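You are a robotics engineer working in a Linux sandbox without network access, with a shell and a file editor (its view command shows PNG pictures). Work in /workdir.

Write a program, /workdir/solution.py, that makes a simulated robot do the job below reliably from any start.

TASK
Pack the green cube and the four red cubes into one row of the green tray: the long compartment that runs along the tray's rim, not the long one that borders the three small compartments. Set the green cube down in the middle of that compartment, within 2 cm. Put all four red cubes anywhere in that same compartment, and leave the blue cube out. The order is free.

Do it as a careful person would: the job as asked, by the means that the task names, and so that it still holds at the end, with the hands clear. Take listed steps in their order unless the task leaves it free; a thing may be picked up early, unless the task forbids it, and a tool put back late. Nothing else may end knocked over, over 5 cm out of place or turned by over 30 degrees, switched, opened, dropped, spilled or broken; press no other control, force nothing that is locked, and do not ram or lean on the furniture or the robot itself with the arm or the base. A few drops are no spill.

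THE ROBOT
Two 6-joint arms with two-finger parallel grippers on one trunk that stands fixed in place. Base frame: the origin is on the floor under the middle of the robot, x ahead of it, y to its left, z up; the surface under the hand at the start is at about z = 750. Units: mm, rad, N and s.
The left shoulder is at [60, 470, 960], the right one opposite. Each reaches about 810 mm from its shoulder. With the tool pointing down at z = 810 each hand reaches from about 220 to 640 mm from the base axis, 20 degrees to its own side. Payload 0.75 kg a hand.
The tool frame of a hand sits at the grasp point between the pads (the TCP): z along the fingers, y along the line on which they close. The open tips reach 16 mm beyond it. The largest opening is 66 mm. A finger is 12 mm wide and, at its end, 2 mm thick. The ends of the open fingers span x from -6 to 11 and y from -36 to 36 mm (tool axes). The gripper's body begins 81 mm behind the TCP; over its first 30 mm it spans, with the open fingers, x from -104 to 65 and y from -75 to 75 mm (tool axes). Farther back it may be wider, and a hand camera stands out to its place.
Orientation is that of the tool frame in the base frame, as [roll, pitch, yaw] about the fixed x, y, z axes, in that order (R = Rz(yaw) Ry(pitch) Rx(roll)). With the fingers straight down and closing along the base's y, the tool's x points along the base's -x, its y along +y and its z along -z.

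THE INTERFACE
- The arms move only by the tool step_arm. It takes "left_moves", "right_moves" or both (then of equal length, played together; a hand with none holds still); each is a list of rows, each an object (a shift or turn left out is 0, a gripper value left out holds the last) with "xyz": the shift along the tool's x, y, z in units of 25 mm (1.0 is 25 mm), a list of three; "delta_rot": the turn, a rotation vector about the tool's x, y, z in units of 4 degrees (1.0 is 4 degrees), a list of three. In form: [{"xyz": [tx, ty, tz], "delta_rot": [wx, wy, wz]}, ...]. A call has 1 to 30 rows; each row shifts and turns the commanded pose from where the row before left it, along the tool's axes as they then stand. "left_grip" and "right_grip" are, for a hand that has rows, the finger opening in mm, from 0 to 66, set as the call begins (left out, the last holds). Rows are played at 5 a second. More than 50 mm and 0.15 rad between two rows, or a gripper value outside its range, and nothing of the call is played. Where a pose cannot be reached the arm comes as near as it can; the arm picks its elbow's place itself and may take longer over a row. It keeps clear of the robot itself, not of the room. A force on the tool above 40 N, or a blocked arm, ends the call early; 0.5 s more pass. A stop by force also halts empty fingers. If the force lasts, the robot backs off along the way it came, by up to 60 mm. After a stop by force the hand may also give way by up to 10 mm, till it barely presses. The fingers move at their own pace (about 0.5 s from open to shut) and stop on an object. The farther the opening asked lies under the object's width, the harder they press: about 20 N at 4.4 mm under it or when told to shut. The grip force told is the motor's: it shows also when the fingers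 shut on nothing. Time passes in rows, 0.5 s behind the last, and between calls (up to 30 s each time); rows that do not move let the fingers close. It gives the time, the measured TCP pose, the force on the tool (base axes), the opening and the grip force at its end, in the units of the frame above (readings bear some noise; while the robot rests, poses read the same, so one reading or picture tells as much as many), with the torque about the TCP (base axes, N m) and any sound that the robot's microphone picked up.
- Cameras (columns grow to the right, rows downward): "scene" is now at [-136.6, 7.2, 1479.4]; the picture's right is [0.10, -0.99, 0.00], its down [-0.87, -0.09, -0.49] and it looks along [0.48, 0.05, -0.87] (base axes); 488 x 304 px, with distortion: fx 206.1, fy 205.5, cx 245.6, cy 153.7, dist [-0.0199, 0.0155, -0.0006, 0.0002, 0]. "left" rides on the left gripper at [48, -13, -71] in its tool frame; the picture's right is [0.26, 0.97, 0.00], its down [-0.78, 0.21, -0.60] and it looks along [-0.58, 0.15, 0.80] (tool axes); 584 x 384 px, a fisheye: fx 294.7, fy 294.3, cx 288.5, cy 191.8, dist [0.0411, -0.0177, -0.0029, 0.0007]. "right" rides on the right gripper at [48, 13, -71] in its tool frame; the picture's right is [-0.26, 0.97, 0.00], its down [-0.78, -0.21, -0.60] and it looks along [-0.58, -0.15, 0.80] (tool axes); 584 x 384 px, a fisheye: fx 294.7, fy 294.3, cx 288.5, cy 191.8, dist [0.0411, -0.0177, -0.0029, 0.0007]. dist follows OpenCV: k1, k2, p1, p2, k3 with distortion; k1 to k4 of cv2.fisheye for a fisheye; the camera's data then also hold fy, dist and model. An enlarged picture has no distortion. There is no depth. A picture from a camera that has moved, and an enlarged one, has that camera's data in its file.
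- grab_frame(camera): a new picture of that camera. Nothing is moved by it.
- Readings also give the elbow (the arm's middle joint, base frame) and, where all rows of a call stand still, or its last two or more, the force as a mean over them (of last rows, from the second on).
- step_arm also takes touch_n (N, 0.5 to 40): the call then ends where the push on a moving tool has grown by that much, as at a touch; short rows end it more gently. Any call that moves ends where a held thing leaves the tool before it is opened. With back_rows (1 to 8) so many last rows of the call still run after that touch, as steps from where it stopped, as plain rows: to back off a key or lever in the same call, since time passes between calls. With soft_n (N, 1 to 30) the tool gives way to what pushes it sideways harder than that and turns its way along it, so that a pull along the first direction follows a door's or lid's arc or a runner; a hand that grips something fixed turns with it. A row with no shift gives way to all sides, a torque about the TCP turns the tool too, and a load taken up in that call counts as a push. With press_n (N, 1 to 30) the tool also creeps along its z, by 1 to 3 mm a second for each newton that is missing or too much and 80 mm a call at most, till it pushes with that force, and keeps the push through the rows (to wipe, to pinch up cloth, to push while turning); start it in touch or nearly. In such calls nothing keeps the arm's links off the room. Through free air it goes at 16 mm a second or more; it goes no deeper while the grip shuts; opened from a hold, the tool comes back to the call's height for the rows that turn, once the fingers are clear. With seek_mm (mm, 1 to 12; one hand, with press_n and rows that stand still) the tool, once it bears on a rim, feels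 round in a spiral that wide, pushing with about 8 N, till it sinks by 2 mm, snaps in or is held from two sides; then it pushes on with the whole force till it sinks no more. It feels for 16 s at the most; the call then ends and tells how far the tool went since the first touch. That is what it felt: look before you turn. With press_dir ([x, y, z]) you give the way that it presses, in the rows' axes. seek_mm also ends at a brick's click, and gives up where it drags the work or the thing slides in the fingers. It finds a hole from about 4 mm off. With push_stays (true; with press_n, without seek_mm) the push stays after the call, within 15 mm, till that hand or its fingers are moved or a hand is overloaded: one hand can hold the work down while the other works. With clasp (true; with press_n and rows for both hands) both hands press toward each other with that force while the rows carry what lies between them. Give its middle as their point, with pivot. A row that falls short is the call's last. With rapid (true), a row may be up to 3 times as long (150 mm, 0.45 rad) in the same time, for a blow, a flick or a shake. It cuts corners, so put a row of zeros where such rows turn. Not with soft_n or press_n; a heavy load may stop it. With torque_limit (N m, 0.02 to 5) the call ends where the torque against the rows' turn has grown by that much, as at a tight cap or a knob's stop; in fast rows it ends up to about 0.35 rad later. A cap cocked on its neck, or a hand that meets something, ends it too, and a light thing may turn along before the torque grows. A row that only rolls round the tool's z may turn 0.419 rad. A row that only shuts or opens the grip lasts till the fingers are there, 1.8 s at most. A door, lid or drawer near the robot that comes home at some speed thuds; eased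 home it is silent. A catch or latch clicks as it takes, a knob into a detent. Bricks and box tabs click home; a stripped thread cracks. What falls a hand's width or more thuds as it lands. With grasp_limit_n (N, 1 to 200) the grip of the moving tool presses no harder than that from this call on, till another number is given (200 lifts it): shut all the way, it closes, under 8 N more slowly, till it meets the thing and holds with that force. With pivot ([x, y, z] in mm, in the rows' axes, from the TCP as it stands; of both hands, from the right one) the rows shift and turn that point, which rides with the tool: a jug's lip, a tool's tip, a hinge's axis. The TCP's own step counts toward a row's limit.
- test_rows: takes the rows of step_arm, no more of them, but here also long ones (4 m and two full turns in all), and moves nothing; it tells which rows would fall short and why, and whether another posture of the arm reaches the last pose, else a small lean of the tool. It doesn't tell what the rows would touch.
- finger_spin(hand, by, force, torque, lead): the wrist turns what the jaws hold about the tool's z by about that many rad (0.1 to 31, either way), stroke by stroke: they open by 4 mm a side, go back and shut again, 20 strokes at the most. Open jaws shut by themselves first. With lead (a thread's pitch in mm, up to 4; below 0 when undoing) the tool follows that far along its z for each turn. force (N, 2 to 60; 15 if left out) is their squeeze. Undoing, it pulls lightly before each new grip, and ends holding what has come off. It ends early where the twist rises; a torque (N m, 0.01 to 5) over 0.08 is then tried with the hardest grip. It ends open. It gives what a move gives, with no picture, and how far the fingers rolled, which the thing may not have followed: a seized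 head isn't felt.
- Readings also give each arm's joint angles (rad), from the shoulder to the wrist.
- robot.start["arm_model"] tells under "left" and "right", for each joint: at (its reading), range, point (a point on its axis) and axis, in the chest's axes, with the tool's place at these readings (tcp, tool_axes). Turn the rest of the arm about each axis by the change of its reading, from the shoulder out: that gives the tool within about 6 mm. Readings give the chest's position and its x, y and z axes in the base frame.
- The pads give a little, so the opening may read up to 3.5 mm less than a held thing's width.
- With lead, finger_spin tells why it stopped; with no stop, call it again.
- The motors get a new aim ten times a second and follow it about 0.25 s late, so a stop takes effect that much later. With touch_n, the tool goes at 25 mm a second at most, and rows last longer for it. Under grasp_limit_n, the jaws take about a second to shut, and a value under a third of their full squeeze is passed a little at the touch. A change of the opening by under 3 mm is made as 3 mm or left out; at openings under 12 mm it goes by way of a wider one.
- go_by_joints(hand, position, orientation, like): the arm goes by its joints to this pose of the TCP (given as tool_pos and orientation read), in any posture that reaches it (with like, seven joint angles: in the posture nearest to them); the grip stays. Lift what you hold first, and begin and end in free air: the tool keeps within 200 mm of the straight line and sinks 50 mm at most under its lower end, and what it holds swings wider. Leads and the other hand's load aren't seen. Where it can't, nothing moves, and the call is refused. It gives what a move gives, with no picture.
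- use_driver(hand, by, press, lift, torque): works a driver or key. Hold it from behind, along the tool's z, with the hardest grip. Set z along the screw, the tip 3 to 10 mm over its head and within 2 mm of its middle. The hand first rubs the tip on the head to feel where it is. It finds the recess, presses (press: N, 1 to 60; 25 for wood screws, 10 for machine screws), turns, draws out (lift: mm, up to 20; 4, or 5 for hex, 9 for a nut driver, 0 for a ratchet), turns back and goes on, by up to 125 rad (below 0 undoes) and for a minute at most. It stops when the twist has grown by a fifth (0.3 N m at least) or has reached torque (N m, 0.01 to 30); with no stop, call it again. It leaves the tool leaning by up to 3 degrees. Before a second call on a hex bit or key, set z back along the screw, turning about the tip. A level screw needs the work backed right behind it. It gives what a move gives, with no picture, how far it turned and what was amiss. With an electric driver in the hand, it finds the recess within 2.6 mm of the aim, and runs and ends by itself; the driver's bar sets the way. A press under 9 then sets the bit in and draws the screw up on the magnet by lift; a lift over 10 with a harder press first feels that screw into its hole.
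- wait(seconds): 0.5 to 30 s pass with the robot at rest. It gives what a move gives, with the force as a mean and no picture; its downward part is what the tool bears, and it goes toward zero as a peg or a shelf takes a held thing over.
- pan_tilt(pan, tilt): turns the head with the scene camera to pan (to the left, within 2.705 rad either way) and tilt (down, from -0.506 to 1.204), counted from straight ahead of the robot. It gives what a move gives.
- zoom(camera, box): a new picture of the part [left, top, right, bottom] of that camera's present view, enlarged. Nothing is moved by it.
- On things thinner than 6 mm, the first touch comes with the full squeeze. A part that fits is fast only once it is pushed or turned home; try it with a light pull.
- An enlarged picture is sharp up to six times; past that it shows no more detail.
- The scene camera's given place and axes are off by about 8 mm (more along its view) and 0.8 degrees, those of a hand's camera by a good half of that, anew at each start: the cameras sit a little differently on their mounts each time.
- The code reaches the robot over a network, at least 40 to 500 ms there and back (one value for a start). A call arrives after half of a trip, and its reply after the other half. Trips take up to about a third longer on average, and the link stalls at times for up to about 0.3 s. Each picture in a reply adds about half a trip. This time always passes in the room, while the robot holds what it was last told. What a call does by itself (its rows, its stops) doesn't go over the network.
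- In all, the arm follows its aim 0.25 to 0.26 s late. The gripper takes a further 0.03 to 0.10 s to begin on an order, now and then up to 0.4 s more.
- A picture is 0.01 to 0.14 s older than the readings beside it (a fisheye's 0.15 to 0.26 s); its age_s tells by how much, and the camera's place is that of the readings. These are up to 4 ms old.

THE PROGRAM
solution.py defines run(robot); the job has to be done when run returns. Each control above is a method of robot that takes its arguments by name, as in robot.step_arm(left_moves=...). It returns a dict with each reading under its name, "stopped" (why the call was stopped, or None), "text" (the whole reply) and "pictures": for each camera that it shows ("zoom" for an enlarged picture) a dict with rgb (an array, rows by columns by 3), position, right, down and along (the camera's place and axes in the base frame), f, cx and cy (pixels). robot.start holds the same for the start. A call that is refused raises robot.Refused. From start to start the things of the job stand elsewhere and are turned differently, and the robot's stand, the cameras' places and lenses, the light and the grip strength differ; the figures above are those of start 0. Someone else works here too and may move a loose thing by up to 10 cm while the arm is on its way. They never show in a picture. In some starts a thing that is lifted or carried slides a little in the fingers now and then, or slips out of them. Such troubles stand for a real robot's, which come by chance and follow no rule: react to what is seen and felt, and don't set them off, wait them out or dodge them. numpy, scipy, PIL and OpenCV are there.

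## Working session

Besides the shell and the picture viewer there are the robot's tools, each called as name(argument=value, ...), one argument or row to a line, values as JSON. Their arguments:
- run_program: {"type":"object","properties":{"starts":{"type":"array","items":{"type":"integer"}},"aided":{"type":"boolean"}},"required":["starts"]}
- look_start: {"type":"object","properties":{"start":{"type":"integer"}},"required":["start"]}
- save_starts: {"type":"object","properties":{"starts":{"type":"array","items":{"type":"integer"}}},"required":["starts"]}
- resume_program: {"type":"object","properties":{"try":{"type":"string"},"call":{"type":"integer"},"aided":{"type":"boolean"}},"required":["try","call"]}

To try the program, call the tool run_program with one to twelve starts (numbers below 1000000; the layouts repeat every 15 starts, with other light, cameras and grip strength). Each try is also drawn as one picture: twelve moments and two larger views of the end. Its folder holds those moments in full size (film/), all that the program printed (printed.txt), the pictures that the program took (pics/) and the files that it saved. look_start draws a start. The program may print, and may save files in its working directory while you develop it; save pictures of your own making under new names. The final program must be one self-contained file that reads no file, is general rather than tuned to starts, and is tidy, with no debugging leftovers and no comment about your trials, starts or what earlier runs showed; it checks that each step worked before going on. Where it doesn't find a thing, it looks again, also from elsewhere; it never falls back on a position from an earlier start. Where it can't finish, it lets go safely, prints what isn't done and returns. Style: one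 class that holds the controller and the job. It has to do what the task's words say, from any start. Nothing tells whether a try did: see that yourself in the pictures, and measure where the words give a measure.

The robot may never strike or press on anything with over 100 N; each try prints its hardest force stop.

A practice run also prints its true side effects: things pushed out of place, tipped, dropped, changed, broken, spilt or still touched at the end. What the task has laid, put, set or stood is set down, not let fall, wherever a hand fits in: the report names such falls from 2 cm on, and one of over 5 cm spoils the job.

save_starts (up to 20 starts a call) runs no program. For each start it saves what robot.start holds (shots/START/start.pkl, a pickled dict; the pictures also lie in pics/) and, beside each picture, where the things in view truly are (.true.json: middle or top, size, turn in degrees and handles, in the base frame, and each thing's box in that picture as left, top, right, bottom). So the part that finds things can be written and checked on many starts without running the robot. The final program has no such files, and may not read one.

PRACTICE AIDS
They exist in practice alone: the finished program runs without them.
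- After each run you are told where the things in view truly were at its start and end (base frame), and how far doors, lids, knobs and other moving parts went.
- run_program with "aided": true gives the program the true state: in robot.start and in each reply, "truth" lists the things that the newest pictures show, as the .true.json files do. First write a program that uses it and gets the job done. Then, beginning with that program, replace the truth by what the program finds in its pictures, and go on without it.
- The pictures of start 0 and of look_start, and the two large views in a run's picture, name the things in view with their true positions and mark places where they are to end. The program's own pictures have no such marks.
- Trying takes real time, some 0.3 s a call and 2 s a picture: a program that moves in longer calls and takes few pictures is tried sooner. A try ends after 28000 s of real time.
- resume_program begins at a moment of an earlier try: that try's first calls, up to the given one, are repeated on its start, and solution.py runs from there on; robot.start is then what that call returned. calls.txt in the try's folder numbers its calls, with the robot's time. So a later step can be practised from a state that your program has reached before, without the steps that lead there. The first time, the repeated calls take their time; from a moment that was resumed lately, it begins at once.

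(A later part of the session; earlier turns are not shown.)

run_program(
  starts=[0],
  aided=true,
)

```text
start 0: the program ran to its end; ended at 16 s after 21 calls; force stops 0; side effects: none; picture: runs/003_start0/film.png
truly, at the start (base frame, mm): cube middle [285.0, 30.0, 765.0], turned 57.0 degrees; tray's long outer compartment top [421.0, 353.0, 754.0], turned 15.0 degrees; cube middle [426.0, 89.0, 765.0], turned -96.0 degrees; cube middle [424.0, 51.0, 765.0], turned -90.0 degrees; cube middle [424.0, 12.0, 765.0], turned -88.0 degrees; cube middle [426.0, -27.0, 765.0], turned -87.0 degrees; compartment tray middle [440.0, 279.0, 767.0], turned 15.0 degrees; cube middle [570.0, 40.0, 765.0], turned -90.0 degrees; barrel plug middle [650.0, -118.0, 755.0], turned 108.0 degrees; ferrite bead middle [704.0, -95.0, 756.0], turned 110.0 degrees
truly, at the end (base frame, mm): cube middle [285.0, 30.0, 765.0], turned 57.0 degrees; tray's long outer compartment top [421.0, 353.0, 754.0], turned 15.0 degrees; cube middle [426.0, 89.0, 765.0], turned -96.0 degrees; cube middle [424.0, 51.0, 765.0], turned -90.0 degrees; cube middle [424.0, 12.0, 765.0], turned -88.0 degrees; cube middle [426.0, -27.0, 765.0], turned -87.0 degrees; compartment tray middle [440.0, 279.0, 767.0], turned 15.0 degrees; cube middle [570.0, 40.0, 765.0], turned -90.0 degrees; colour reader middle [530.0, 580.0, 765.0], turned -90.0 degrees; barrel plug middle [650.0, -118.0, 755.0], turned 108.0 degrees; ferrite bead middle [704.0, -95.0, 756.0], turned 110.0 degrees
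truly, parts that move: read key slides from 0 (shut) to 2 (open) mm: -0 at the start, -0 to -0 on the way, -0 at the end
name': 'cube', 'centre': [570.0, 40.0, 765.0], 'size': [30.0, 30.0, 30.0], 'yaw': -90.0, 'tilt': 0, 'foot_top_z': [750.0, 780.0]}, {'name': 'colour reader', 'centre': [530.0, 580.0, 765.0], 'size': [150.0, 90.0, 31.0], 'yaw': -90.0, 'tilt': 0, 'foot_top_z': [750.0, 781.0]}, {'name': 'barrel plug', 'centre': [650.0, -118.0, 755.0], 'size': [9.0, 9.0, 32.0], 'yaw': 108.0, 'tilt': 90, 'foot_top_z': [750.0, 759.0]}, {'name': 'ferrite bead', 'centre': [704.0, -95.0, 756.0], 'size': [12.0, 12.0, 18.0], 'yaw': 110.0, 'tilt': 90, 'foot_top_z': [750.0, 762.0]}], 'pictures': {}}
## goj stopped None {}
    13.6 [395.5, 282.7, 945.8] [3.131, -0.014, 3.142] [-10.3, 5.8, -0.8] [0.51, 0.155, 0.0, 1.761, -0.002, 1.243, 0.51] 66.0
clock: 13.6
left_tool_pos: [395.5, 282.7, 945.8]
left_orientation: [3.131, -0.014, 3.142]
left_wrist_force: [-10.3, 5.8, -0.8]
left_moment: [0.27, 0.33, -0.01]
left_grip_width: 66.0
left_grip_force: 0.1
left_joint angles: [0.51, 0.155, 0.0, 1.761, -0.002, 1.243, 0.51]
left_elbow: [152.0, 419.1, 1247.1]
right_tool_pos: [351.6, -42.0, 1024.5]
right_orientation: [-3.129, -0.007, -3.14]
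right_wrist_force: [-2.0, -2.3, -1.3]
right_moment: [0.13, -0.04, 0.03]
right_grip_width: 66.0
right_grip_force: 0.1
right_joint angles: [0.974, 0.637, 0.0, 0.737, -0.002, 1.782, 0.97]
right_elbow: [187.0, -283.0, 1165.9]
chest position: [-0.2, -0.0, 960.1]
chest axes: [[1.0, 0.0, 0.0], [0.0, 1.0, 0.0], [0.0, 0.0, 1.0]]
head pan, tilt: [0.103, 1.063]
## still stopped None {}
    14.4 [396.3, 282.6, 945.4] [3.133, -0.014, 3.142] [-10.7, 6.7, -1.0] [0.51, 0.159, 0.0, 1.758, -0.002, 1.243, 0.51] 66.0
## pan stopped None {}
    15.6 [396.6, 282.4, 945.6] [3.133, -0.014, 3.142] [-10.0, 5.1, -1.0] [0.51, 0.159, 0.0, 1.756, -0.002, 1.243, 0.51] 66.0
clock: 15.6
left_tool_pos: [396.6, 282.4, 945.6]
left_orientation: [3.133, -0.014, 3.142]
left_wrist_force: [-10.0, 5.1, -1.0]
left_moment: [0.25, 0.27, -0.02]
left_grip_width: 66.0
left_grip_force: 0.0
left_joint angles: [0.51, 0.159, 0.0, 1.756, -0.002, 1.243, 0.51]
left_elbow: [153.1, 418.0, 1247.0]
right_tool_pos: [351.6, -42.0, 1024.4]
right_orientation: [-3.129, -0.007, -3.14]
right_wrist_force: [-1.1, -2.4, -0.5]
right_moment: [0.13, 0.02, -0.01]
right_grip_width: 66.0
right_grip_force: 0.0
right_joint angles: [0.974, 0.639, 0.0, 0.737, -0.002, 1.782, 0.97]
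right_elbow: [187.0, -283.0, 1165.9]
chest position: [-0.2, -0.0, 960.1]
chest axes: [[1.0, 0.0, 0.0], [0.0, 1.0, 0.0], [0.0, 0.0, 1.0]]
head pan, tilt: [0.199, 0.902]
```

```bash
ls /workdir/runs/* | head -40
```

```text
/workdir/runs/002_start1:
pics

/workdir/runs/003_start0:
calls.txt
film
film.png
log.pkl
pics
printed.txt
solution.py
```

```bash
cd /workdir/runs/003_start0; cut -c1-420 printed.txt | grep -v "^right_\|^chest\|^head\|elbow" | head -110; ls pics; cat calls.txt | cut -c1-200 | head
```

```text
## still stopped None {}
    0.8 [340.4, 302.8, 1071.9] [3.134, -0.007, 3.141] [-2.8, 0.7, -3.5] [0.539, -0.103, 0.0, 1.649, -0.002, 1.606, 0.538] 66.0
clock: 0.8
left_tool_pos: [340.4, 302.8, 1071.9]
left_orientation: [3.134, -0.007, 3.141]
left_wrist_force: [-2.8, 0.7, -3.5]
left_mean force: [-2.39, 1.08, -2.78]
left_moment: [-0.1, -0.33, -0.02]
left_grip_width: 66.0
left_grip_force: 0.1
left_joint angles: [0.539, -0.103, 0.0, 1.649, -0.002, 1.606, 0.538]
left joints allow a turn about the tool's z of: [3.491, -2.443]
## still stopped None {}
    1.6 [340.4, 302.8, 1071.9] [3.134, -0.007, 3.141] [-2.5, 3.0, -2.2] [0.539, -0.103, 0.0, 1.649, -0.002, 1.606, 0.538] 66.0
## fwd stopped None {}
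    2.5 [388.8, 303.8, 1071.1] [3.137, -0.007, -3.142] [-12.1, 4.5, -9.3] [0.469, 0.037, 0.0, 1.491, -0.002, 1.625, 0.468] 66.0
## wait stopped None {}
    3.6 [389.8, 303.6, 1071.5] [3.137, -0.007, -3.142] [-11.4, 5.2, -8.4] [0.468, 0.038, 0.0, 1.485, -0.002, 1.625, 0.466] 66.0
## back stopped None {}
    4.6 [345.3, 302.8, 1068.8] [3.126, -0.023, -3.14] [12.3, -6.4, 6.4] [0.531, -0.079, 0.0, 1.632, -0.002, 1.614, 0.532] 66.0
## wait stopped None {}
    5.7 [343.8, 303.5, 1068.6] [3.126, -0.023, -3.14] [11.2, -5.8, 6.5] [0.532, -0.082, 0.0, 1.639, -0.002, 1.614, 0.532] 66.0
## small stopped None {}
    6.5 [342.8, 303.5, 1068.5] [3.126, -0.023, -3.14] [11.7, -7.8, 7.2] [0.532, -0.086, 0.0, 1.641, -0.002, 1.614, 0.532] 66.0
## small stopped None {}
    7.2 [342.2, 305.5, 1068.3] [3.126, -0.023, 3.142] [11.5, -7.8, 6.5] [0.529, -0.091, 0.0, 1.649, -0.002, 1.611, 0.527] 66.0
## small stopped None {}
    8.2 [342.1, 308.0, 1068.2] [3.128, -0.023, 3.142] [11.8, -8.6, 6.8] [0.522, -0.096, 0.0, 1.655, -0.002, 1.609, 0.52] 66.0
## small stopped None {}
    9.0 [342.4, 309.0, 1068.0] [3.128, -0.021, 3.14] [8.9, -6.7, 4.0] [0.518, -0.098, 0.0, 1.656, -0.002, 1.607, 0.517] 66.0
## small stopped None {}
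    9.8 [342.6, 310.4, 1069.0] [3.129, -0.019, 3.14] [9.9, -7.7, 4.2] [0.515, -0.101, 0.0, 1.658, -0.002, 1.607, 0.513] 66.0
## small stopped None {}
    10.6 [342.4, 312.2, 1068.2] [3.128, -0.021, 3.14] [12.0, -7.8, 6.5] [0.51, -0.103, 0.0, 1.662, -0.002, 1.607, 0.508] 66.0
## down stopped None {}
    12.0 [339.8, 315.0, 978.9] [3.14, 0.002, 3.141] [2.9, 0.2, 6.2] [0.508, -0.091, 0.0, 1.95, -0.002, 1.281, 0.508] 66.0
## grab stopped None {'left': (384, 584, 3)}
    None None None None None None
taken
## zoom stopped None {'zoom': (584, 584, 3)}
    None None None None None None
1.67 times; it has an f, cx and cy of its own
{'position': array([ 291.3,  302.3, 1048.7]), 'right': array([-2.563e-01,  9.666e-01,  3.000e-04]), 'down': array([0.774 , 0.2051, 0.5991]), 'along': array([ 0.579 ,  0.1539, -0.8007]), 'f': 491.8, 'cx': 265.0, 'cy': 358.2, 'age_s': 0.219}
## zoom stopped None {'zoom': (584, 584, 3)}
    None None None None None None
{'position': array([ 291.3,  302.2, 1048.7]), 'right': array([-2.563e-01,  9.666e-01,  3.000e-04]), 'down': array([0.774 , 0.205 , 0.5991]), 'along': array([ 0.579 ,  0.1538, -0.8006]), 'f': 1785.7, 'cx': 943.6, 'cy': 771.3, 'age_s': 0.206}
## zoom stopped None {'zoom': (308, 488, 3)}
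    None None None None None None
{'position': array([-136.6,    7.2, 1479.4]), 'right': array([ 0.1019, -0.9948,  0.    ]), 'down': array([-0.8691, -0.0891, -0.4865]), 'along': array([ 0.484 ,  0.0496, -0.8737]), 'f': 630.9, 'cx': 307.4, 'cy': 257.9, 'age_s': 0.116}
{'stopped': None, 'text': 'left hand would fall short: row 1 (row 1: the arm is stretched; short by 233.0 mm and 0.0 rad; no clear posture reaches the last pose from here)', 'left hand would fall short': 'row 1 (row 1: the arm is stretched; short by 233.0 mm and 0.0 rad; no clear posture reaches the last pose from here)', 'truth': [{'name': 'cube', 'centre': [285.0, 30.0, 765.0], 'size': [30.0, 30.0, 30.0], 'yaw': 57
## goj stopped None {}
    13.6 [395.5, 282.7, 945.8] [3.131, -0.014, 3.142] [-10.3, 5.8, -0.8] [0.51, 0.155, 0.0, 1.761, -0.002, 1.243, 0.51] 66.0
clock: 13.6
left_tool_pos: [395.5, 282.7, 945.8]
left_orientation: [3.131, -0.014, 3.142]
left_wrist_force: [-10.3, 5.8, -0.8]
left_moment: [0.27, 0.33, -0.01]
left_grip_width: 66.0
left_grip_force: 0.1
left_joint angles: [0.51, 0.155, 0.0, 1.761, -0.002, 1.243, 0.51]
## still stopped None {}
    14.4 [396.3, 282.6, 945.4] [3.133, -0.014, 3.142] [-10.7, 6.7, -1.0] [0.51, 0.159, 0.0, 1.758, -0.002, 1.243, 0.51] 66.0
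## pan stopped None {}
    15.6 [396.6, 282.4, 945.6] [3.133, -0.014, 3.142] [-10.0, 5.1, -1.0] [0.51, 0.159, 0.0, 1.756, -0.002, 1.243, 0.51] 66.0
clock: 15.6
left_tool_pos: [396.6, 282.4, 945.6]
left_orientation: [3.133, -0.014, 3.142]
left_wrist_force: [-10.0, 5.1, -1.0]
left_moment: [0.25, 0.27, -0.02]
left_grip_width: 66.0
left_grip_force: 0.0
left_joint angles: [0.51, 0.159, 0.0, 1.756, -0.002, 1.243, 0.51]
000_left.json
000_left.png
000_right.json
000_right.png
000_scene.json
000_scene.png
016_left.json
016_left.png
017_zoom.json
017_zoom.png
018_zoom.json
018_zoom.png
019_zoom.json
019_zoom.png
1 0.8 s step_arm
2 1.6 s step_arm
3 2.5 s step_arm
4 3.6 s wait
5 4.6 s step_arm
6 5.7 s wait
7 6.5 s step_arm
8 7.2 s step_arm
9 8.2 s step_arm
10 9.0 s step_arm
```

View /workdir/runs/003_start0/film.png

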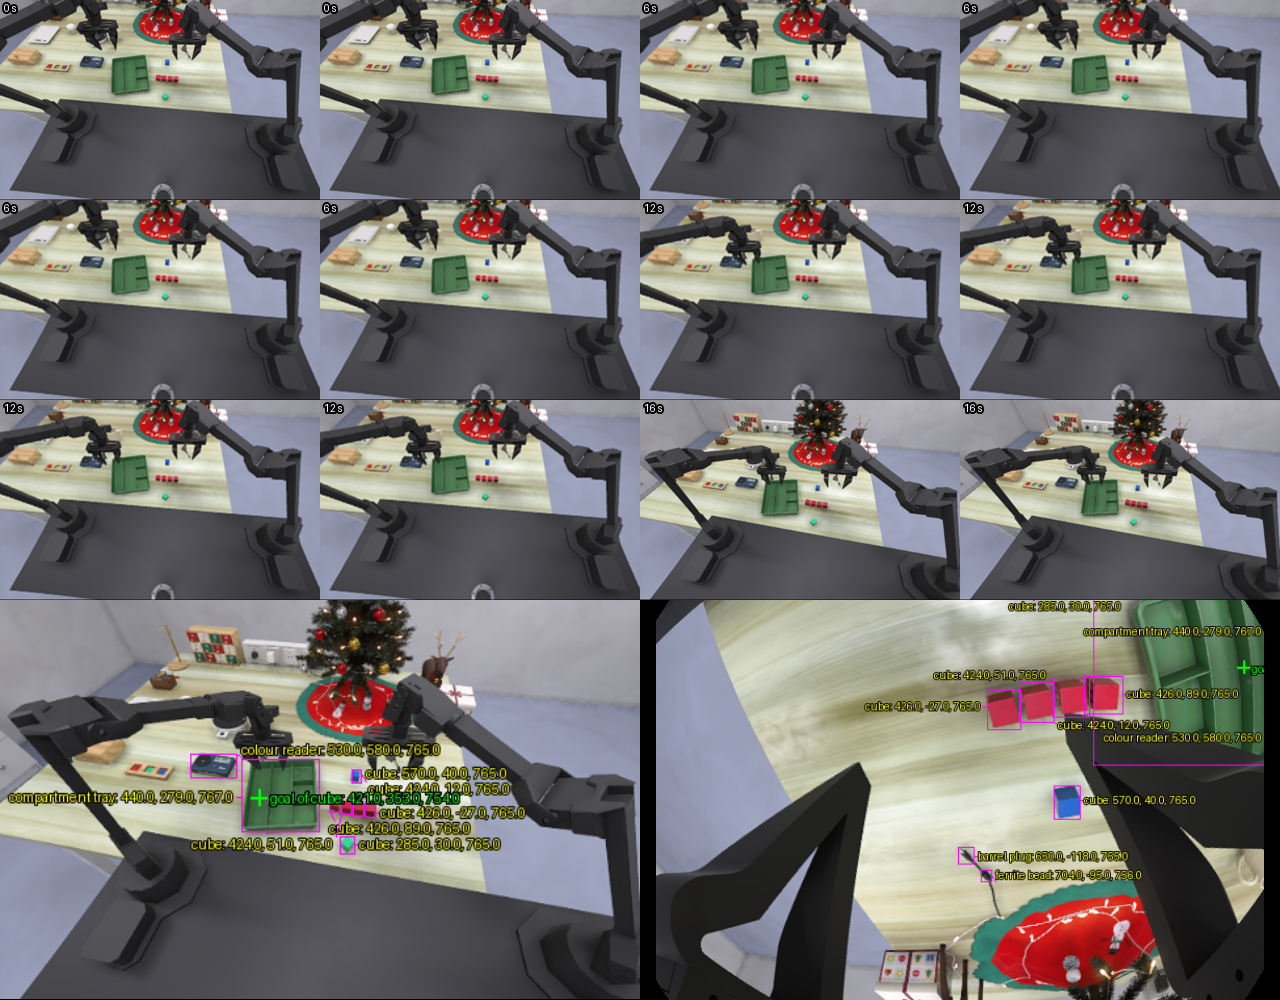

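```bash
cd /workdir; python3 -c "
import cv2, numpy as np
d='runs/003_start0/pics/'
a=[cv2.imread(d+n) for n in ['016_left.png','017_zoom.png','018_zoom.png','019_zoom.png']]
c=np.zeros((584+384,1168,3),np.uint8)
c[:384,:584]=a[0]; c[384:,:584]=a[1]; c[384:,584:]=a[2]; c[:308,584:584+488]=a[3]
cv2.imwrite('pics/t.png',c)"; grep -n "joints allow" -r runs/003_start0/printed.txt | head -3
```

```text
23:left joints allow a turn about the tool's z of: [3.491, -2.443]
```

View /workdir/pics/t.png

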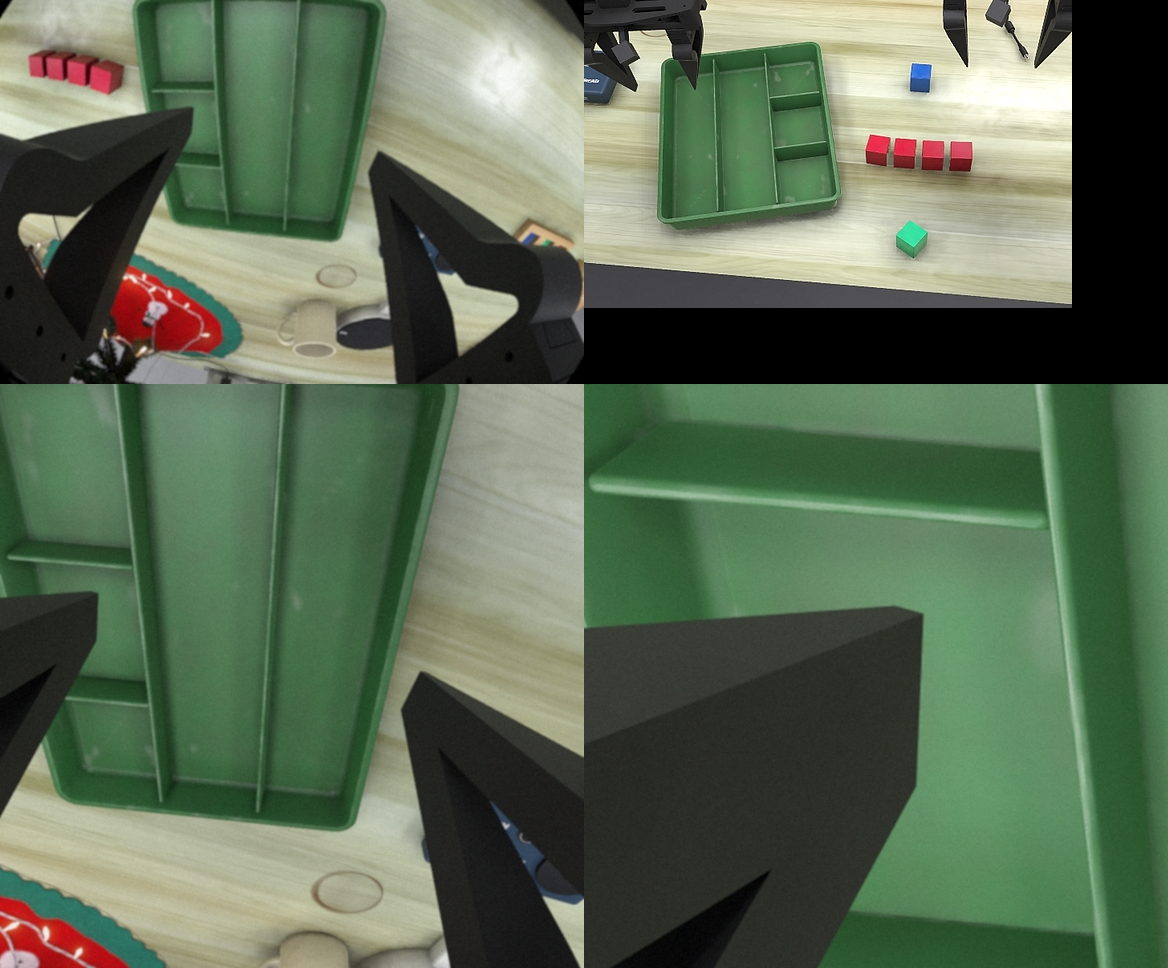

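```bash
cd /workdir; cat > solution.py <<'EOF'
import numpy as np, pickle, time
from scipy.spatial.transform import Rotation as Rot, Slerp
def pose(r,h): return np.array(r[h+'_tool_pos']), Rot.from_euler('xyz',r[h+'_orientation']).as_matrix()
def ori(yaw,tilt=0):
    return Rot.from_euler('z',np.radians(yaw)).as_matrix()@np.diag([-1.,1,-1])@Rot.from_euler('y',np.radians(-tilt)).as_matrix()
class X:
    def __init__(s,robot): s.rb=robot; s.r=robot.start; s.log=[]
    def move(s,h,p,R,grip=None,n_it=2):
        for it in range(n_it):
            p0,R0=pose(s.r,h); p=np.array(p,float)
            rv=Rot.from_matrix(R0.T@R).as_rotvec()
            n=int(max(1,np.ceil(np.linalg.norm(p-p0)/30),np.ceil(np.linalg.norm(rv)/0.13)))
            rows=[];Rk=R0
            for k in range(n):
                rows.append({'xyz':list(Rk.T@(p-p0)/n/25),'delta_rot':list(rv/n/np.radians(4))})
                Rk=Rk@Rot.from_rotvec(rv/n).as_matrix()
            rows.append({'xyz':[0,0,0]})
            kw={h+'_moves':rows}
            if grip is not None: kw[h+'_grip']=grip
            s.r=s.rb.step_arm(**kw)
            p1,R1=pose(s.r,h)
            print(h,it,np.round(p1-p,1),np.round(np.degrees(Rot.from_matrix(R1@R.T).as_rotvec()),1),s.r['stopped'],s.r[h+'_joint angles'])
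        s.r=s.rb.wait(seconds=0.5)
    def pic(s,tag,cam,box=None):
        r=s.rb.grab_frame(camera=cam) if box is None else s.rb.zoom(camera=cam,box=box)
        s.log.append(dict(tag=tag,cam=cam,pic=list(r['pictures'].values())[0],state={k:v for k,v in s.r.items() if k not in('pictures','text')}))
def run(robot):
    x=X(robot)
    x.move('right',[330,-250,950],ori(0))
    x.move('left',[380,280,1000],ori(0))
    for g in [66,50,34,15]:
        x.move('left',[380,280,1000],ori(0),grip=g,n_it=1)
        x.pic('finger%d'%g,'left')
        x.pic('fingerz%d'%g,'left',[150,60,430,240])
    x.move('left',[380,280,1000],ori(0),grip=66,n_it=1)
    x.pic('body','scene',[120,20,230,130])
    k=0
    for p,yaw,tilt in [([400,280,1000],0,-20),([400,280,920],0,-20),([400,280,860],0,0),([430,330,900],90,0),([430,330,830],105,0),([430,330,900],105,-20),([430,250,900],-75,0),([420,350,830],-75,0),([480,200,900],-45,25),([440,100,850],-90,25),([350,300,950],0,0),([400,280,1000],0,-20)]:
        x.move('left',p,ori(yaw,tilt))
        x.pic('view%d'%k,'left')
        if k in (0,1,3,5,6): x.pic('viewz%d'%k,'left',[110,0,470,240])
        if k in (3,): x.pic('body','scene',[130,30,250,150])
        k+=1
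    x.move('left',[330,520,1000],ori(0))
    x.pic('tray','scene',[160,75,240,155])
    x.pic('tray','scene',[225,80,300,160])
    x.pic('all','scene')
    pickle.dump(x.log,open('log.pkl','wb'))
EOF
```

```text
(no output)
```

run_program(
  starts=[0],
  aided=true,
)

```text
start 0: the program ran to its end; ended at 74 s after 85 calls; force stops 0; side effects: none; picture: runs/004_start0/film.png
truly, at the start (base frame, mm): cube middle [285.0, 30.0, 765.0], turned 57.0 degrees; tray's long outer compartment top [421.0, 353.0, 754.0], turned 15.0 degrees; cube middle [426.0, 89.0, 765.0], turned -96.0 degrees; cube middle [424.0, 51.0, 765.0], turned -90.0 degrees; cube middle [424.0, 12.0, 765.0], turned -88.0 degrees; cube middle [426.0, -27.0, 765.0], turned -87.0 degrees; compartment tray middle [440.0, 279.0, 767.0], turned 15.0 degrees; cube middle [570.0, 40.0, 765.0], turned -90.0 degrees; barrel plug middle [650.0, -118.0, 755.0], turned 108.0 degrees; ferrite bead middle [704.0, -95.0, 756.0], turned 110.0 degrees
truly, at the end (base frame, mm): cube middle [285.0, 30.0, 765.0], turned 57.0 degrees; tray's long outer compartment top [421.0, 353.0, 754.0], turned 15.0 degrees; cube middle [426.0, 89.0, 765.0], turned -96.0 degrees; cube middle [424.0, 51.0, 765.0], turned -90.0 degrees; cube middle [424.0, 12.0, 765.0], turned -88.0 degrees; cube middle [426.0, -27.0, 765.0], turned -87.0 degrees; colour reader middle [530.0, 580.0, 765.0], turned -90.0 degrees; compartment tray middle [440.0, 279.0, 767.0], turned 15.0 degrees; sorting board middle [460.0, 810.0, 758.0], turned -90.0 degrees; barrel plug middle [650.0, -118.0, 755.0], turned 108.0 degrees; cube middle [570.0, 40.0, 765.0], turned -90.0 degrees
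truly, parts that move: read key slides from 0 (shut) to 2 (open) mm: -0 at the start, -0 to -0 on the way, -0 at the end; turntable key slides from 0 (shut) to 2 (open) mm: -0 at the start, -0 to -0 on the way, -0 at the end
02, 1.384, 0.539]
left 0 [-0.5 -0.2  5.9] [-0.4 -1.   0. ] None [0.436, 0.309, 0.0, 1.372, 0.147, 1.759, 0.442]
left 1 [ 0.  -0.5  0.8] [ 0. -0. -0.] None [0.436, 0.328, 0.0, 1.365, 0.148, 1.766, 0.442]
left 0 [ 3.2 -1.   4.3] [-0.3 -0.2  0. ] None [0.433, 0.396, 0.0, 1.52, 0.147, 1.541, 0.403]
left 1 [-0.6  1.6 -3.3] [0.1 0.1 0.1] None [0.433, 0.394, 0.0, 1.55, 0.143, 1.518, 0.403]
left 0 [-2.1  0.3 -9.1] [ 0.8  1.4 -0.2] None [0.511, 0.318, 0.0, 1.88, -0.002, 0.974, 0.508]
left 1 [ 0.3 -0.9 -0.7] [0.2 0.1 0.1] None [0.513, 0.295, 0.0, 1.881, -0.002, 0.969, 0.515]
left 0 [-5.2 -0.2 -4.2] [-0.3  0.5 -0.3] None [0.361, 0.236, 0.0, 1.831, 0.01, 1.082, 1.922]
left 1 [0.3 1.1 1.5] [ 0.1 -0.2  0.3] None [0.36, 0.236, 0.0, 1.808, -0.002, 1.094, 1.937]
left 0 [ 8.3 -2.6 15.8] [-0.8 -1.8 -0.3] None [0.36, 0.339, 0.0, 1.866, 0.003, 0.904, 2.183]
left 1 [ 0.5  0.3 -1. ] [-0.  -0.   0.3] None [0.36, 0.367, 0.0, 1.89, 0.003, 0.883, 2.196]
left 0 [ -3.7   0.1 -10.5] [ 0.4  1.3 -0.2] None [0.209, 0.176, 0.0, 1.984, 0.405, 0.881, 1.798]
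left 1 [-3.9  0.3 -3.3] [ 0.1  0.7 -0. ] None [0.208, 0.159, 0.0, 1.984, 0.407, 0.89, 1.799]
left 0 [-0.2 58.4 -1.5] [   4.9  -20.6 -120.7] None [0.342, 0.126, 0.0, 2.012, 0.208, 0.744, 3.056]
left 1 [-0.1 56.7 -0.9] [   4.4  -21.1 -120. ] None [0.342, 0.126, 0.0, 2.012, 0.22, 0.742, 3.058]
left 0 [ 10.9 -41.6  69.5] [   4.4  -21.3 -119.7] None [0.337, 0.124, 0.0, 2.011, 0.225, 0.742, 3.054]
left 1 [ 11.4 -41.1  69.7] [   4.4  -21.4 -119.1] None [0.335, 0.124, 0.0, 2.012, 0.227, 0.74, 3.063]
left 0 [-47.6 109.6   0.3] [  39.   -38.2 -138.3] None [0.326, 0.124, 0.0, 2.012, 0.244, 0.738, 3.065]
left 1 [-46.2 110.5   1. ] [  38.7  -38.9 -137.1] None [0.318, 0.124, 0.0, 2.012, 0.265, 0.737, 3.058]
left 0 [ -6.4 209.3  51.2] [ 17.6 -44.  -94.7] None [0.316, 0.122, 0.0, 2.014, 0.279, 0.737, 3.058]
left 1 [ -6.2 208.6  51.8] [ 17.3 -44.3 -94. ] None [0.314, 0.122, 0.0, 2.014, 0.29, 0.733, 3.056]
left 0 [ 2.8  1.6 -6.3] [0.2 0.5 1. ] None [0.52, 0.012, 0.0, 1.957, 0.002, 1.185, 0.536]
left 1 [-0.9 -0.8 -0.2] [-0.  -0.3 -0.2] None [0.536, -0.01, 0.0, 1.962, -0.003, 1.189, 0.532]
left 0 [-5.4 -1.3  3.6] [ 0.  -0.6 -0.5] None [0.445, 0.305, 0.0, 1.388, 0.145, 1.758, 0.442]
left 1 [ 0.9 -0.2  0.6] [-0.  -0.1 -0. ] None [0.435, 0.328, 0.0, 1.363, 0.147, 1.765, 0.44]
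left 0 [ 3.7  1.5 -2.4] [-0.9  1.2 -0.1] None [-0.194, -0.225, 0.0, 2.026, 0.012, 1.365, -0.199]
left 1 [0.5 1.6 0.5] [-0.  -0.3 -0. ] None [-0.188, -0.257, 0.0, 2.046, 0.0, 1.349, -0.19]
```

```bash
cd /workdir; cat > dev/mont.py <<'EOF'
import cv2, numpy as np
def mont(ims, cols, path, rgb=True, scale=1.0):
    h=max(i.shape[0] for i in ims); w=max(i.shape[1] for i in ims)
    rows=(len(ims)+cols-1)//cols
    c=np.zeros((rows*h,cols*w,3),np.uint8)
    for k,i in enumerate(ims):
        if i.ndim==2: i=np.dstack([i]*3)
        c[k//cols*h:k//cols*h+i.shape[0],k%cols*w:k%cols*w+i.shape[1]]=i[...,::-1] if rgb else i
    if scale!=1: c=cv2.resize(c,None,fx=scale,fy=scale,interpolation=cv2.INTER_AREA if scale<1 else cv2.INTER_CUBIC)
    cv2.imwrite(path,c)
EOF
ls runs; cd dev; python3 -c "
import pickle,glob
from mont import mont
L=pickle.load(open(sorted(glob.glob('../runs/*/log.pkl'))[-1],'rb'))
mont([l['pic']['rgb'] for l in L if l['tag'].startswith('view') and 'z' not in l['tag']],3,'../pics/t.png')
mont([l['pic']['rgb'] for l in L if l['tag'] in('body','tray')]+[l['pic']['rgb'] for l in L if l['tag'].startswith('fingerz')],3,'../pics/t2.png')
"
```

```text
002_start1
003_start0
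004_start0
```

View /workdir/pics/t.png

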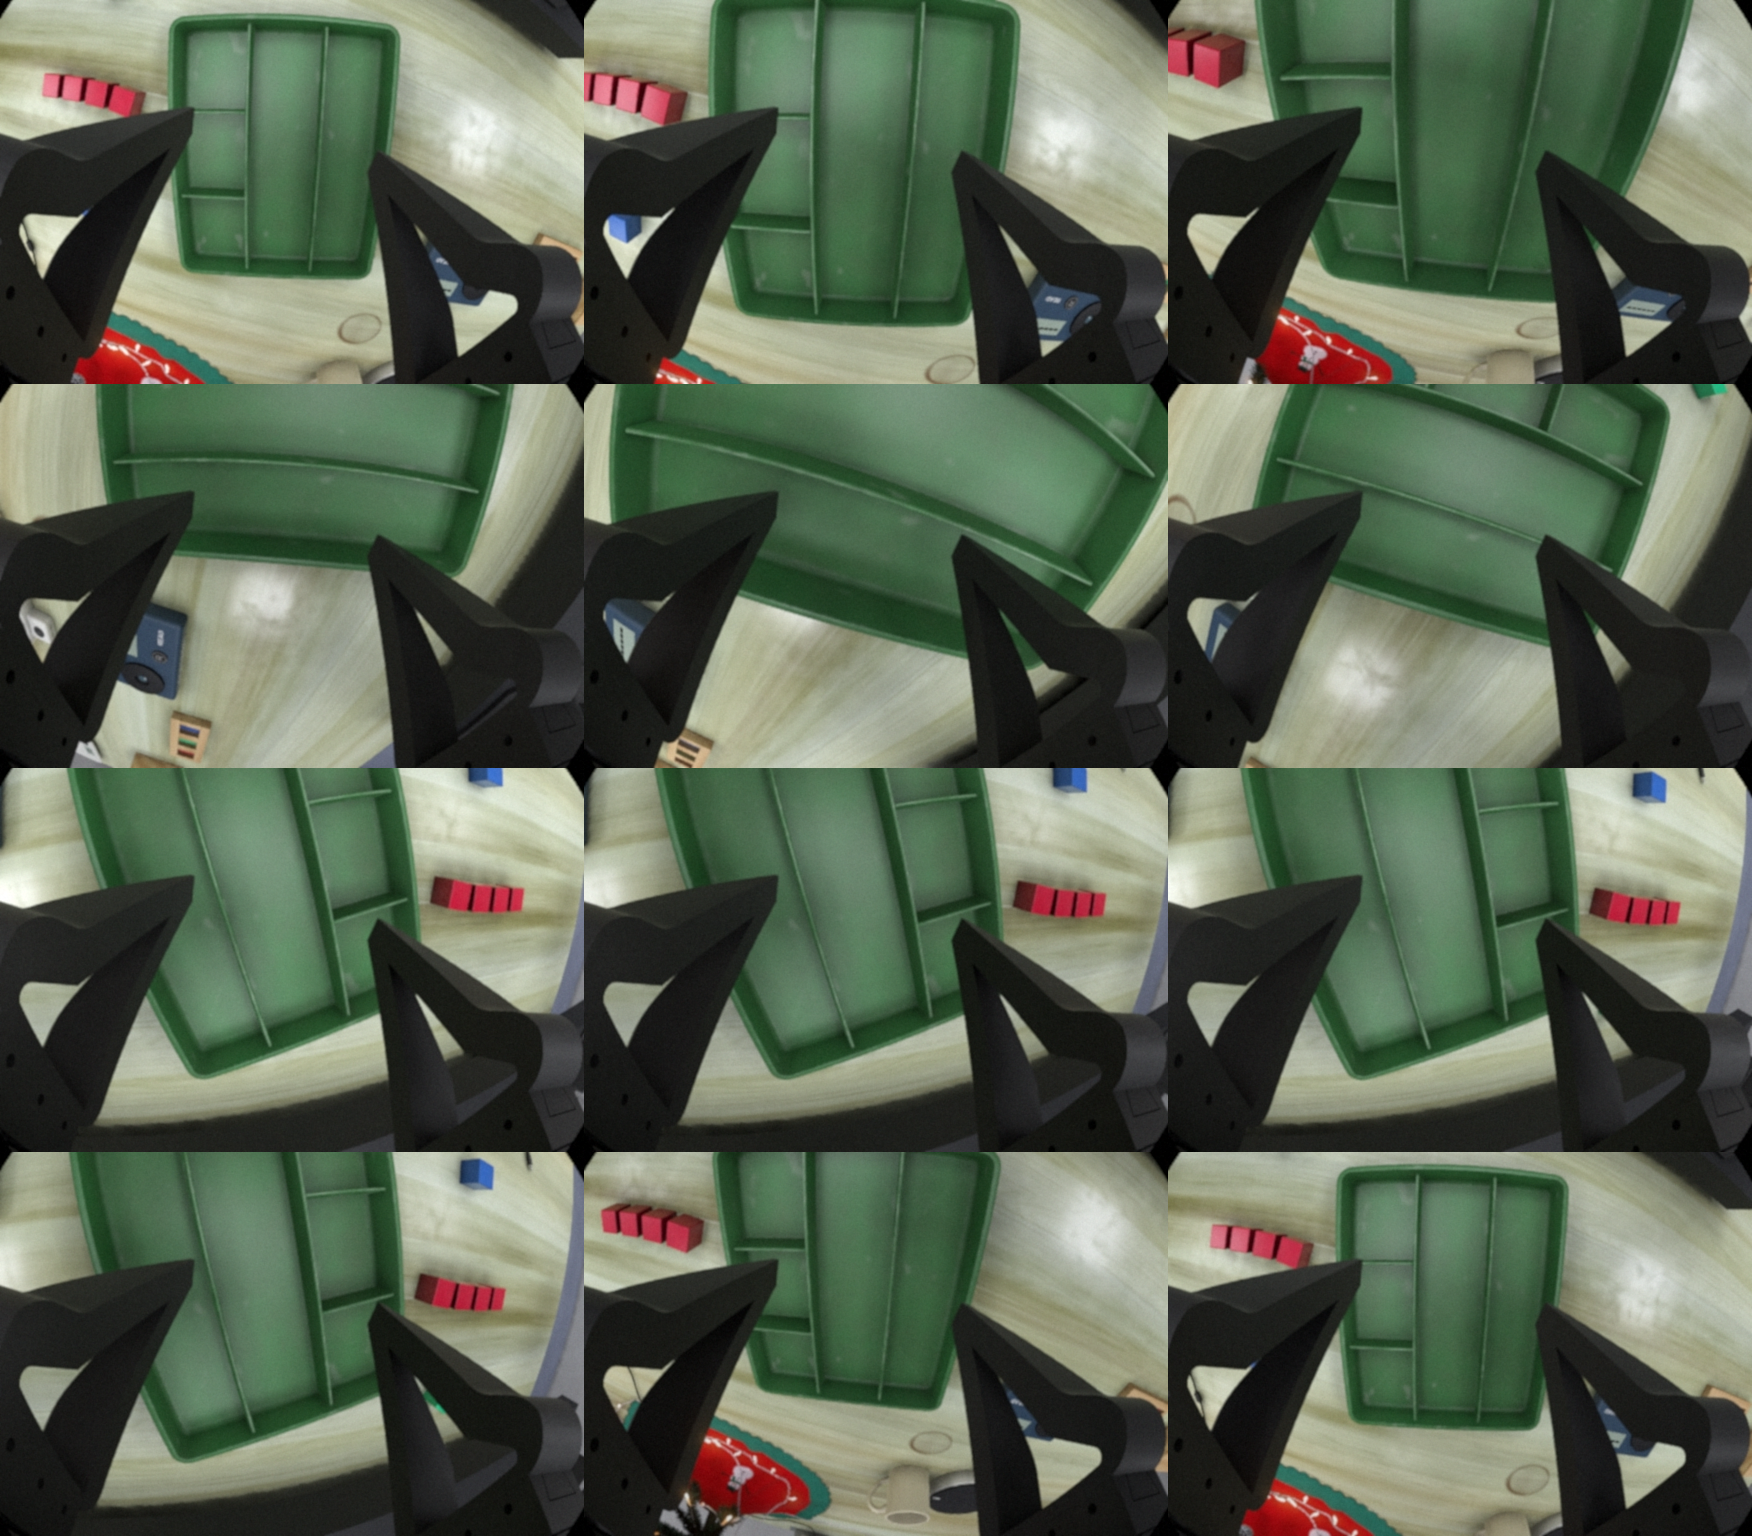

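View /workdir/pics/t2.png

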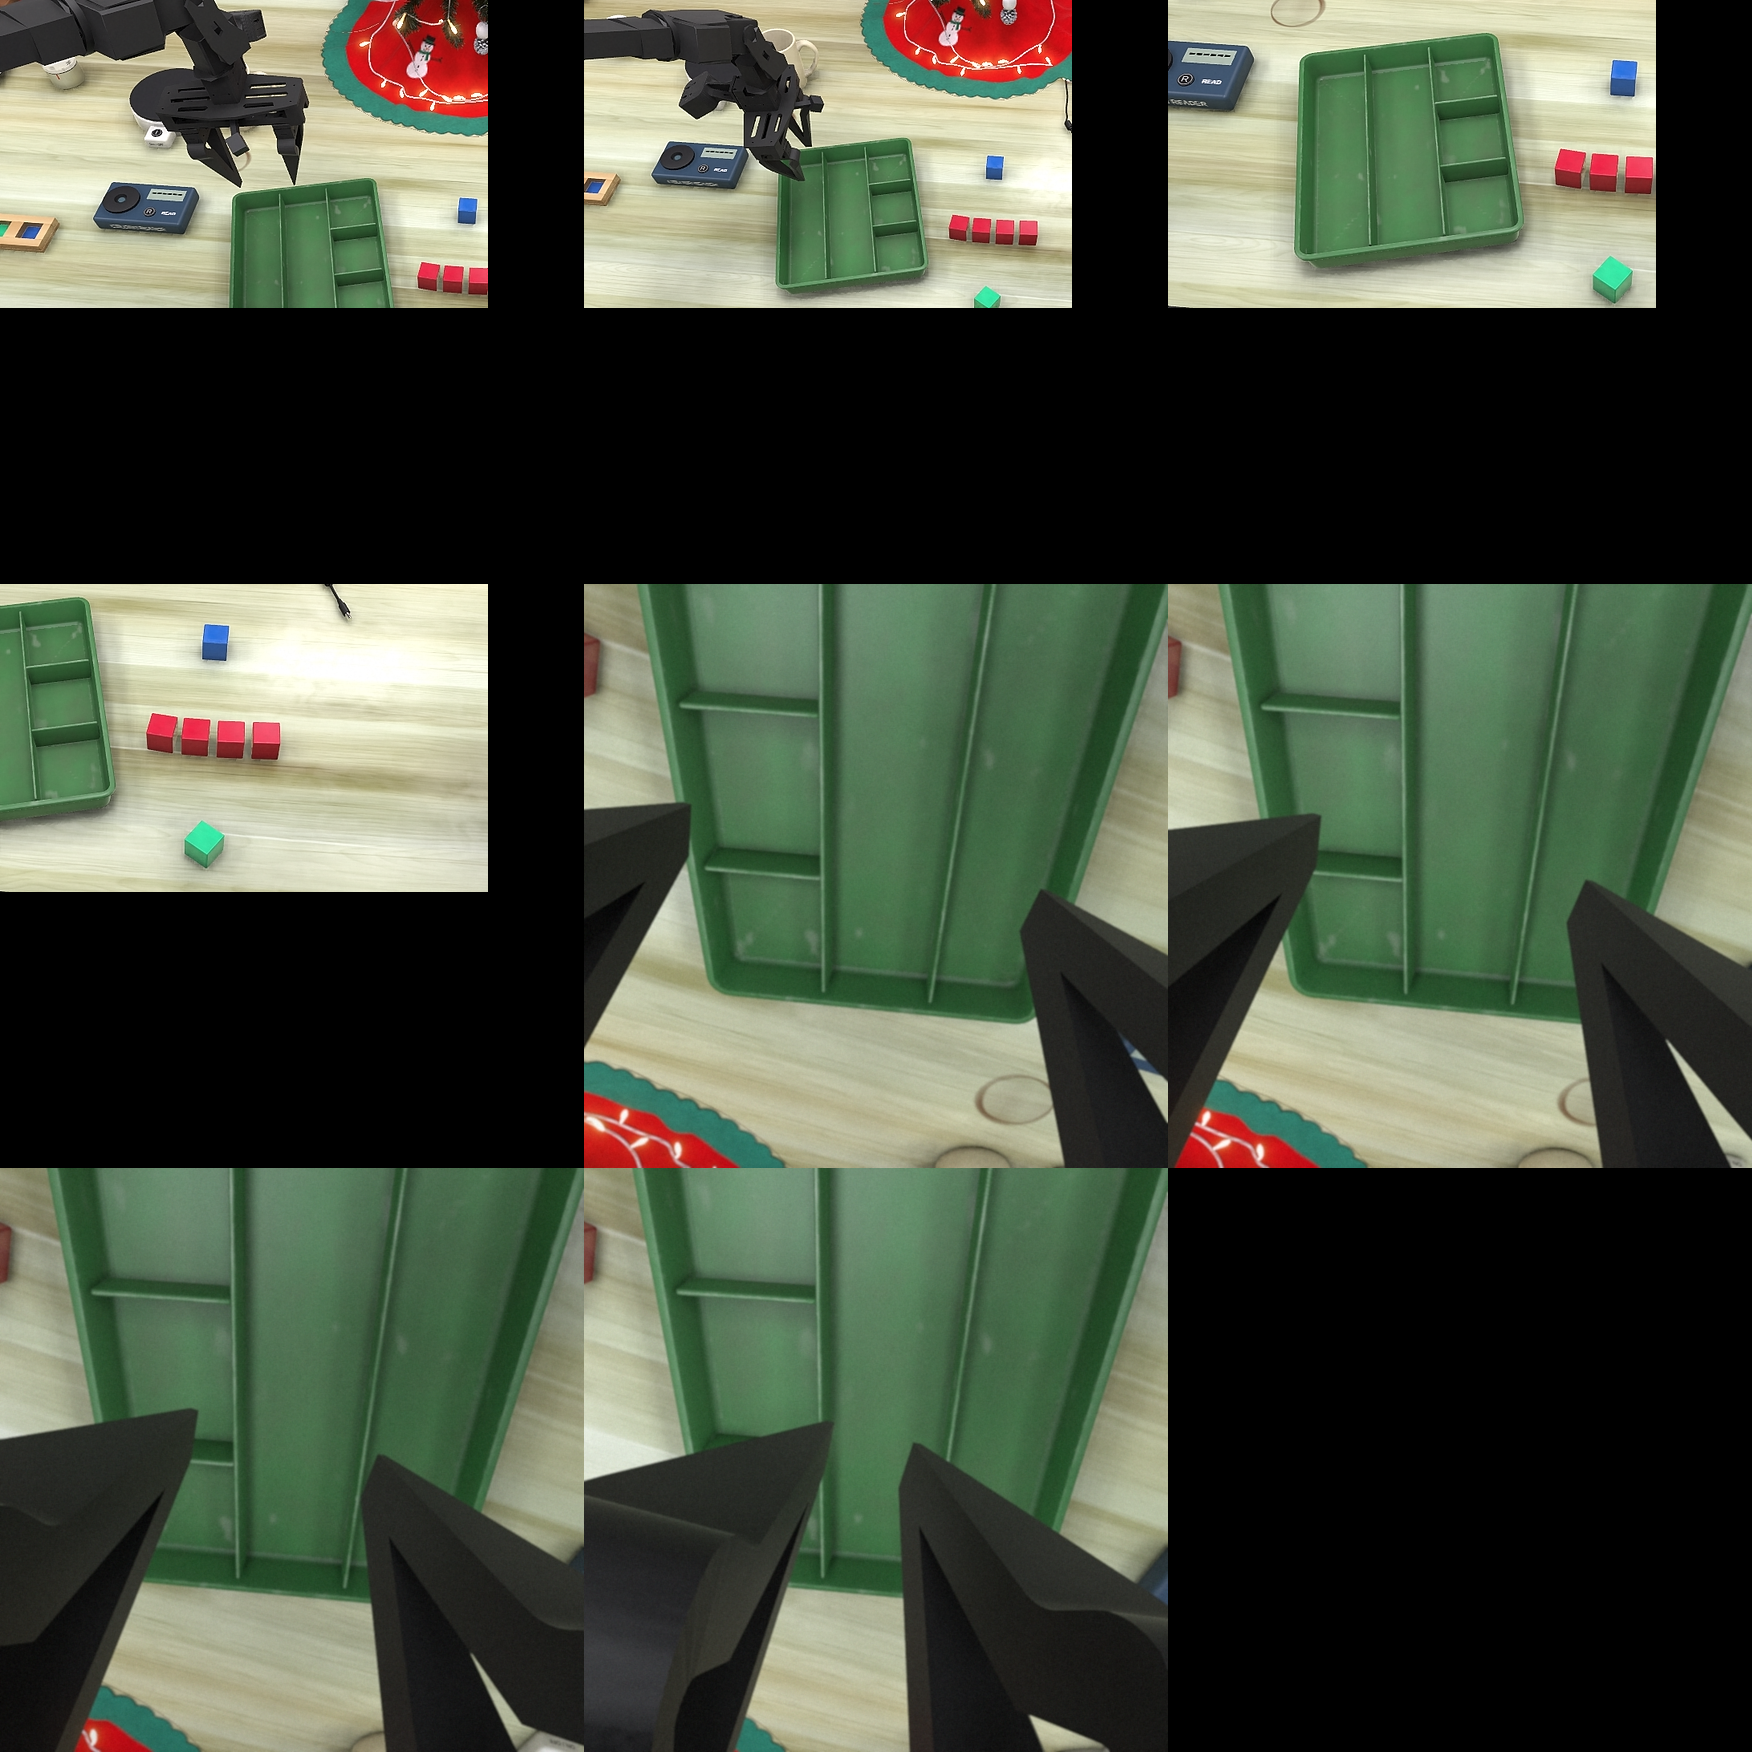

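```bash
cd /workdir/dev; cat > lib0.py <<'EOF'
import numpy as np, cv2, pickle, glob
from scipy.spatial.transform import Rotation as Rot
np.set_printoptions(suppress=True, precision=2, linewidth=160)
def pose(r,h): return np.array(r[h+'_tool_pos']), Rot.from_euler('xyz',r[h+'_orientation']).as_matrix()
def axes(p):
    A=np.array([p['right'],p['down'],p['along']]); u,_,v=np.linalg.svd(A); return u@v
def proj(p,Xc):
    X=np.atleast_2d(Xc)
    m=p.get('model')
    if m=='fisheye':
        r=np.hypot(X[:,0],X[:,1])+1e-9; t=np.arctan2(r,X[:,2]); k=p['dist']
        td=t*(1+k[0]*t**2+k[1]*t**4+k[2]*t**6+k[3]*t**8)
        x,y=X[:,0]*td/r,X[:,1]*td/r
    else:
        x,y=X[:,0]/X[:,2],X[:,1]/X[:,2]
        if m:
            k1,k2,p1,p2,k3=p['dist']; r2=x*x+y*y; d=1+k1*r2+k2*r2**2+k3*r2**3
            x,y=x*d+2*p1*x*y+p2*(r2+2*x*x),y*d+p1*(r2+2*y*y)+2*p2*x*y
    return np.c_[p['f']*x+p['cx'],p.get('fy',p['f'])*y+p['cy']]
EOF
python3 -c "
from lib0 import *
from mont import mont
L=pickle.load(open('../runs/004_start0/log.pkl','rb'))
ims=[]
for l in L:
    if l['tag'].startswith('fingerz'):
        p=l['pic']; tp,R=pose(l['state'],'left')
        print(l['tag'],l['state']['left_grip_width'],p['f'],p['cx'],p['cy'],R.T@(p['position']-tp)); print(axes(p)@R)
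        im=(255*(p['rgb']/255.)**0.5).astype(np.uint8); ims.append(im)
        g=p['rgb'].astype(np.float32); m=(cv2.GaussianBlur(g[...,1]-g[...,0],(0,0),1)<12)&(g.max(2)<80)
        c=cv2.findContours(m.astype(np.uint8),cv2.RETR_EXTERNAL,cv2.CHAIN_APPROX_NONE)[0]
        for cc in c:
            if cv2.contourArea(cc)>3000: print(cv2.approxPolyDP(cc,1.5,True).reshape(-1,2).tolist())
mont(ims,2,'../pics/t.png',scale=1.4)
"
```

```text
fingerz66 66.0 534.6 288.1 382.3 [ 48.4  -12.59 -70.81]
[[ 0.26  0.97  0.  ]
 [-0.77  0.21 -0.6 ]
 [-0.58  0.15  0.8 ]]
[[458, 306], [440, 339], [437, 350], [453, 428], [465, 502], [478, 561], [480, 583], [583, 583], [583, 539], [554, 489], [553, 483], [539, 458], [540, 455], [543, 456], [583, 496], [583, 372], [471, 311]]
[[104, 221], [90, 219], [0, 226], [0, 461], [100, 278], [103, 267]]
fingerz50 50.0 534.6 288.1 382.3 [ 48.18 -12.61 -71.08]
[[ 0.26  0.97  0.  ]
 [-0.78  0.21 -0.6 ]
 [-0.58  0.15  0.8 ]]
[[418, 298], [400, 337], [435, 583], [562, 583], [497, 456], [501, 456], [583, 554], [583, 379], [578, 383], [573, 382], [423, 298]]
[[148, 231], [94, 237], [87, 236], [0, 247], [0, 583], [5, 583], [28, 528], [35, 521], [43, 499], [48, 492], [146, 282], [151, 236]]
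fingerz34 34.0 534.6 288.1 382.3 [ 48.31 -12.52 -70.7 ]
[[ 0.26  0.97  0.  ]
 [-0.78  0.21 -0.6 ]
 [-0.58  0.15  0.8 ]]
[[378, 288], [361, 333], [386, 583], [517, 583], [470, 488], [471, 485], [522, 555], [535, 560], [537, 563], [544, 563], [583, 577], [583, 378], [580, 378], [565, 395], [389, 291]]
[[194, 243], [178, 243], [0, 272], [0, 583], [73, 583], [187, 296], [192, 274]]
fingerz15 15.0 534.6 288.1 382.3 [ 48.28 -12.66 -70.78]
[[ 0.26  0.97 -0.  ]
 [-0.78  0.21 -0.6 ]
 [-0.58  0.15  0.8 ]]
[[330, 277], [316, 318], [326, 583], [459, 583], [445, 552], [445, 546], [510, 571], [525, 583], [583, 583], [583, 436], [567, 424], [569, 415], [583, 401], [583, 378], [568, 393], [555, 412], [550, 415], [341, 280]]
[[247, 255], [241, 254], [0, 314], [0, 583], [148, 583], [239, 299], [248, 258]]
```

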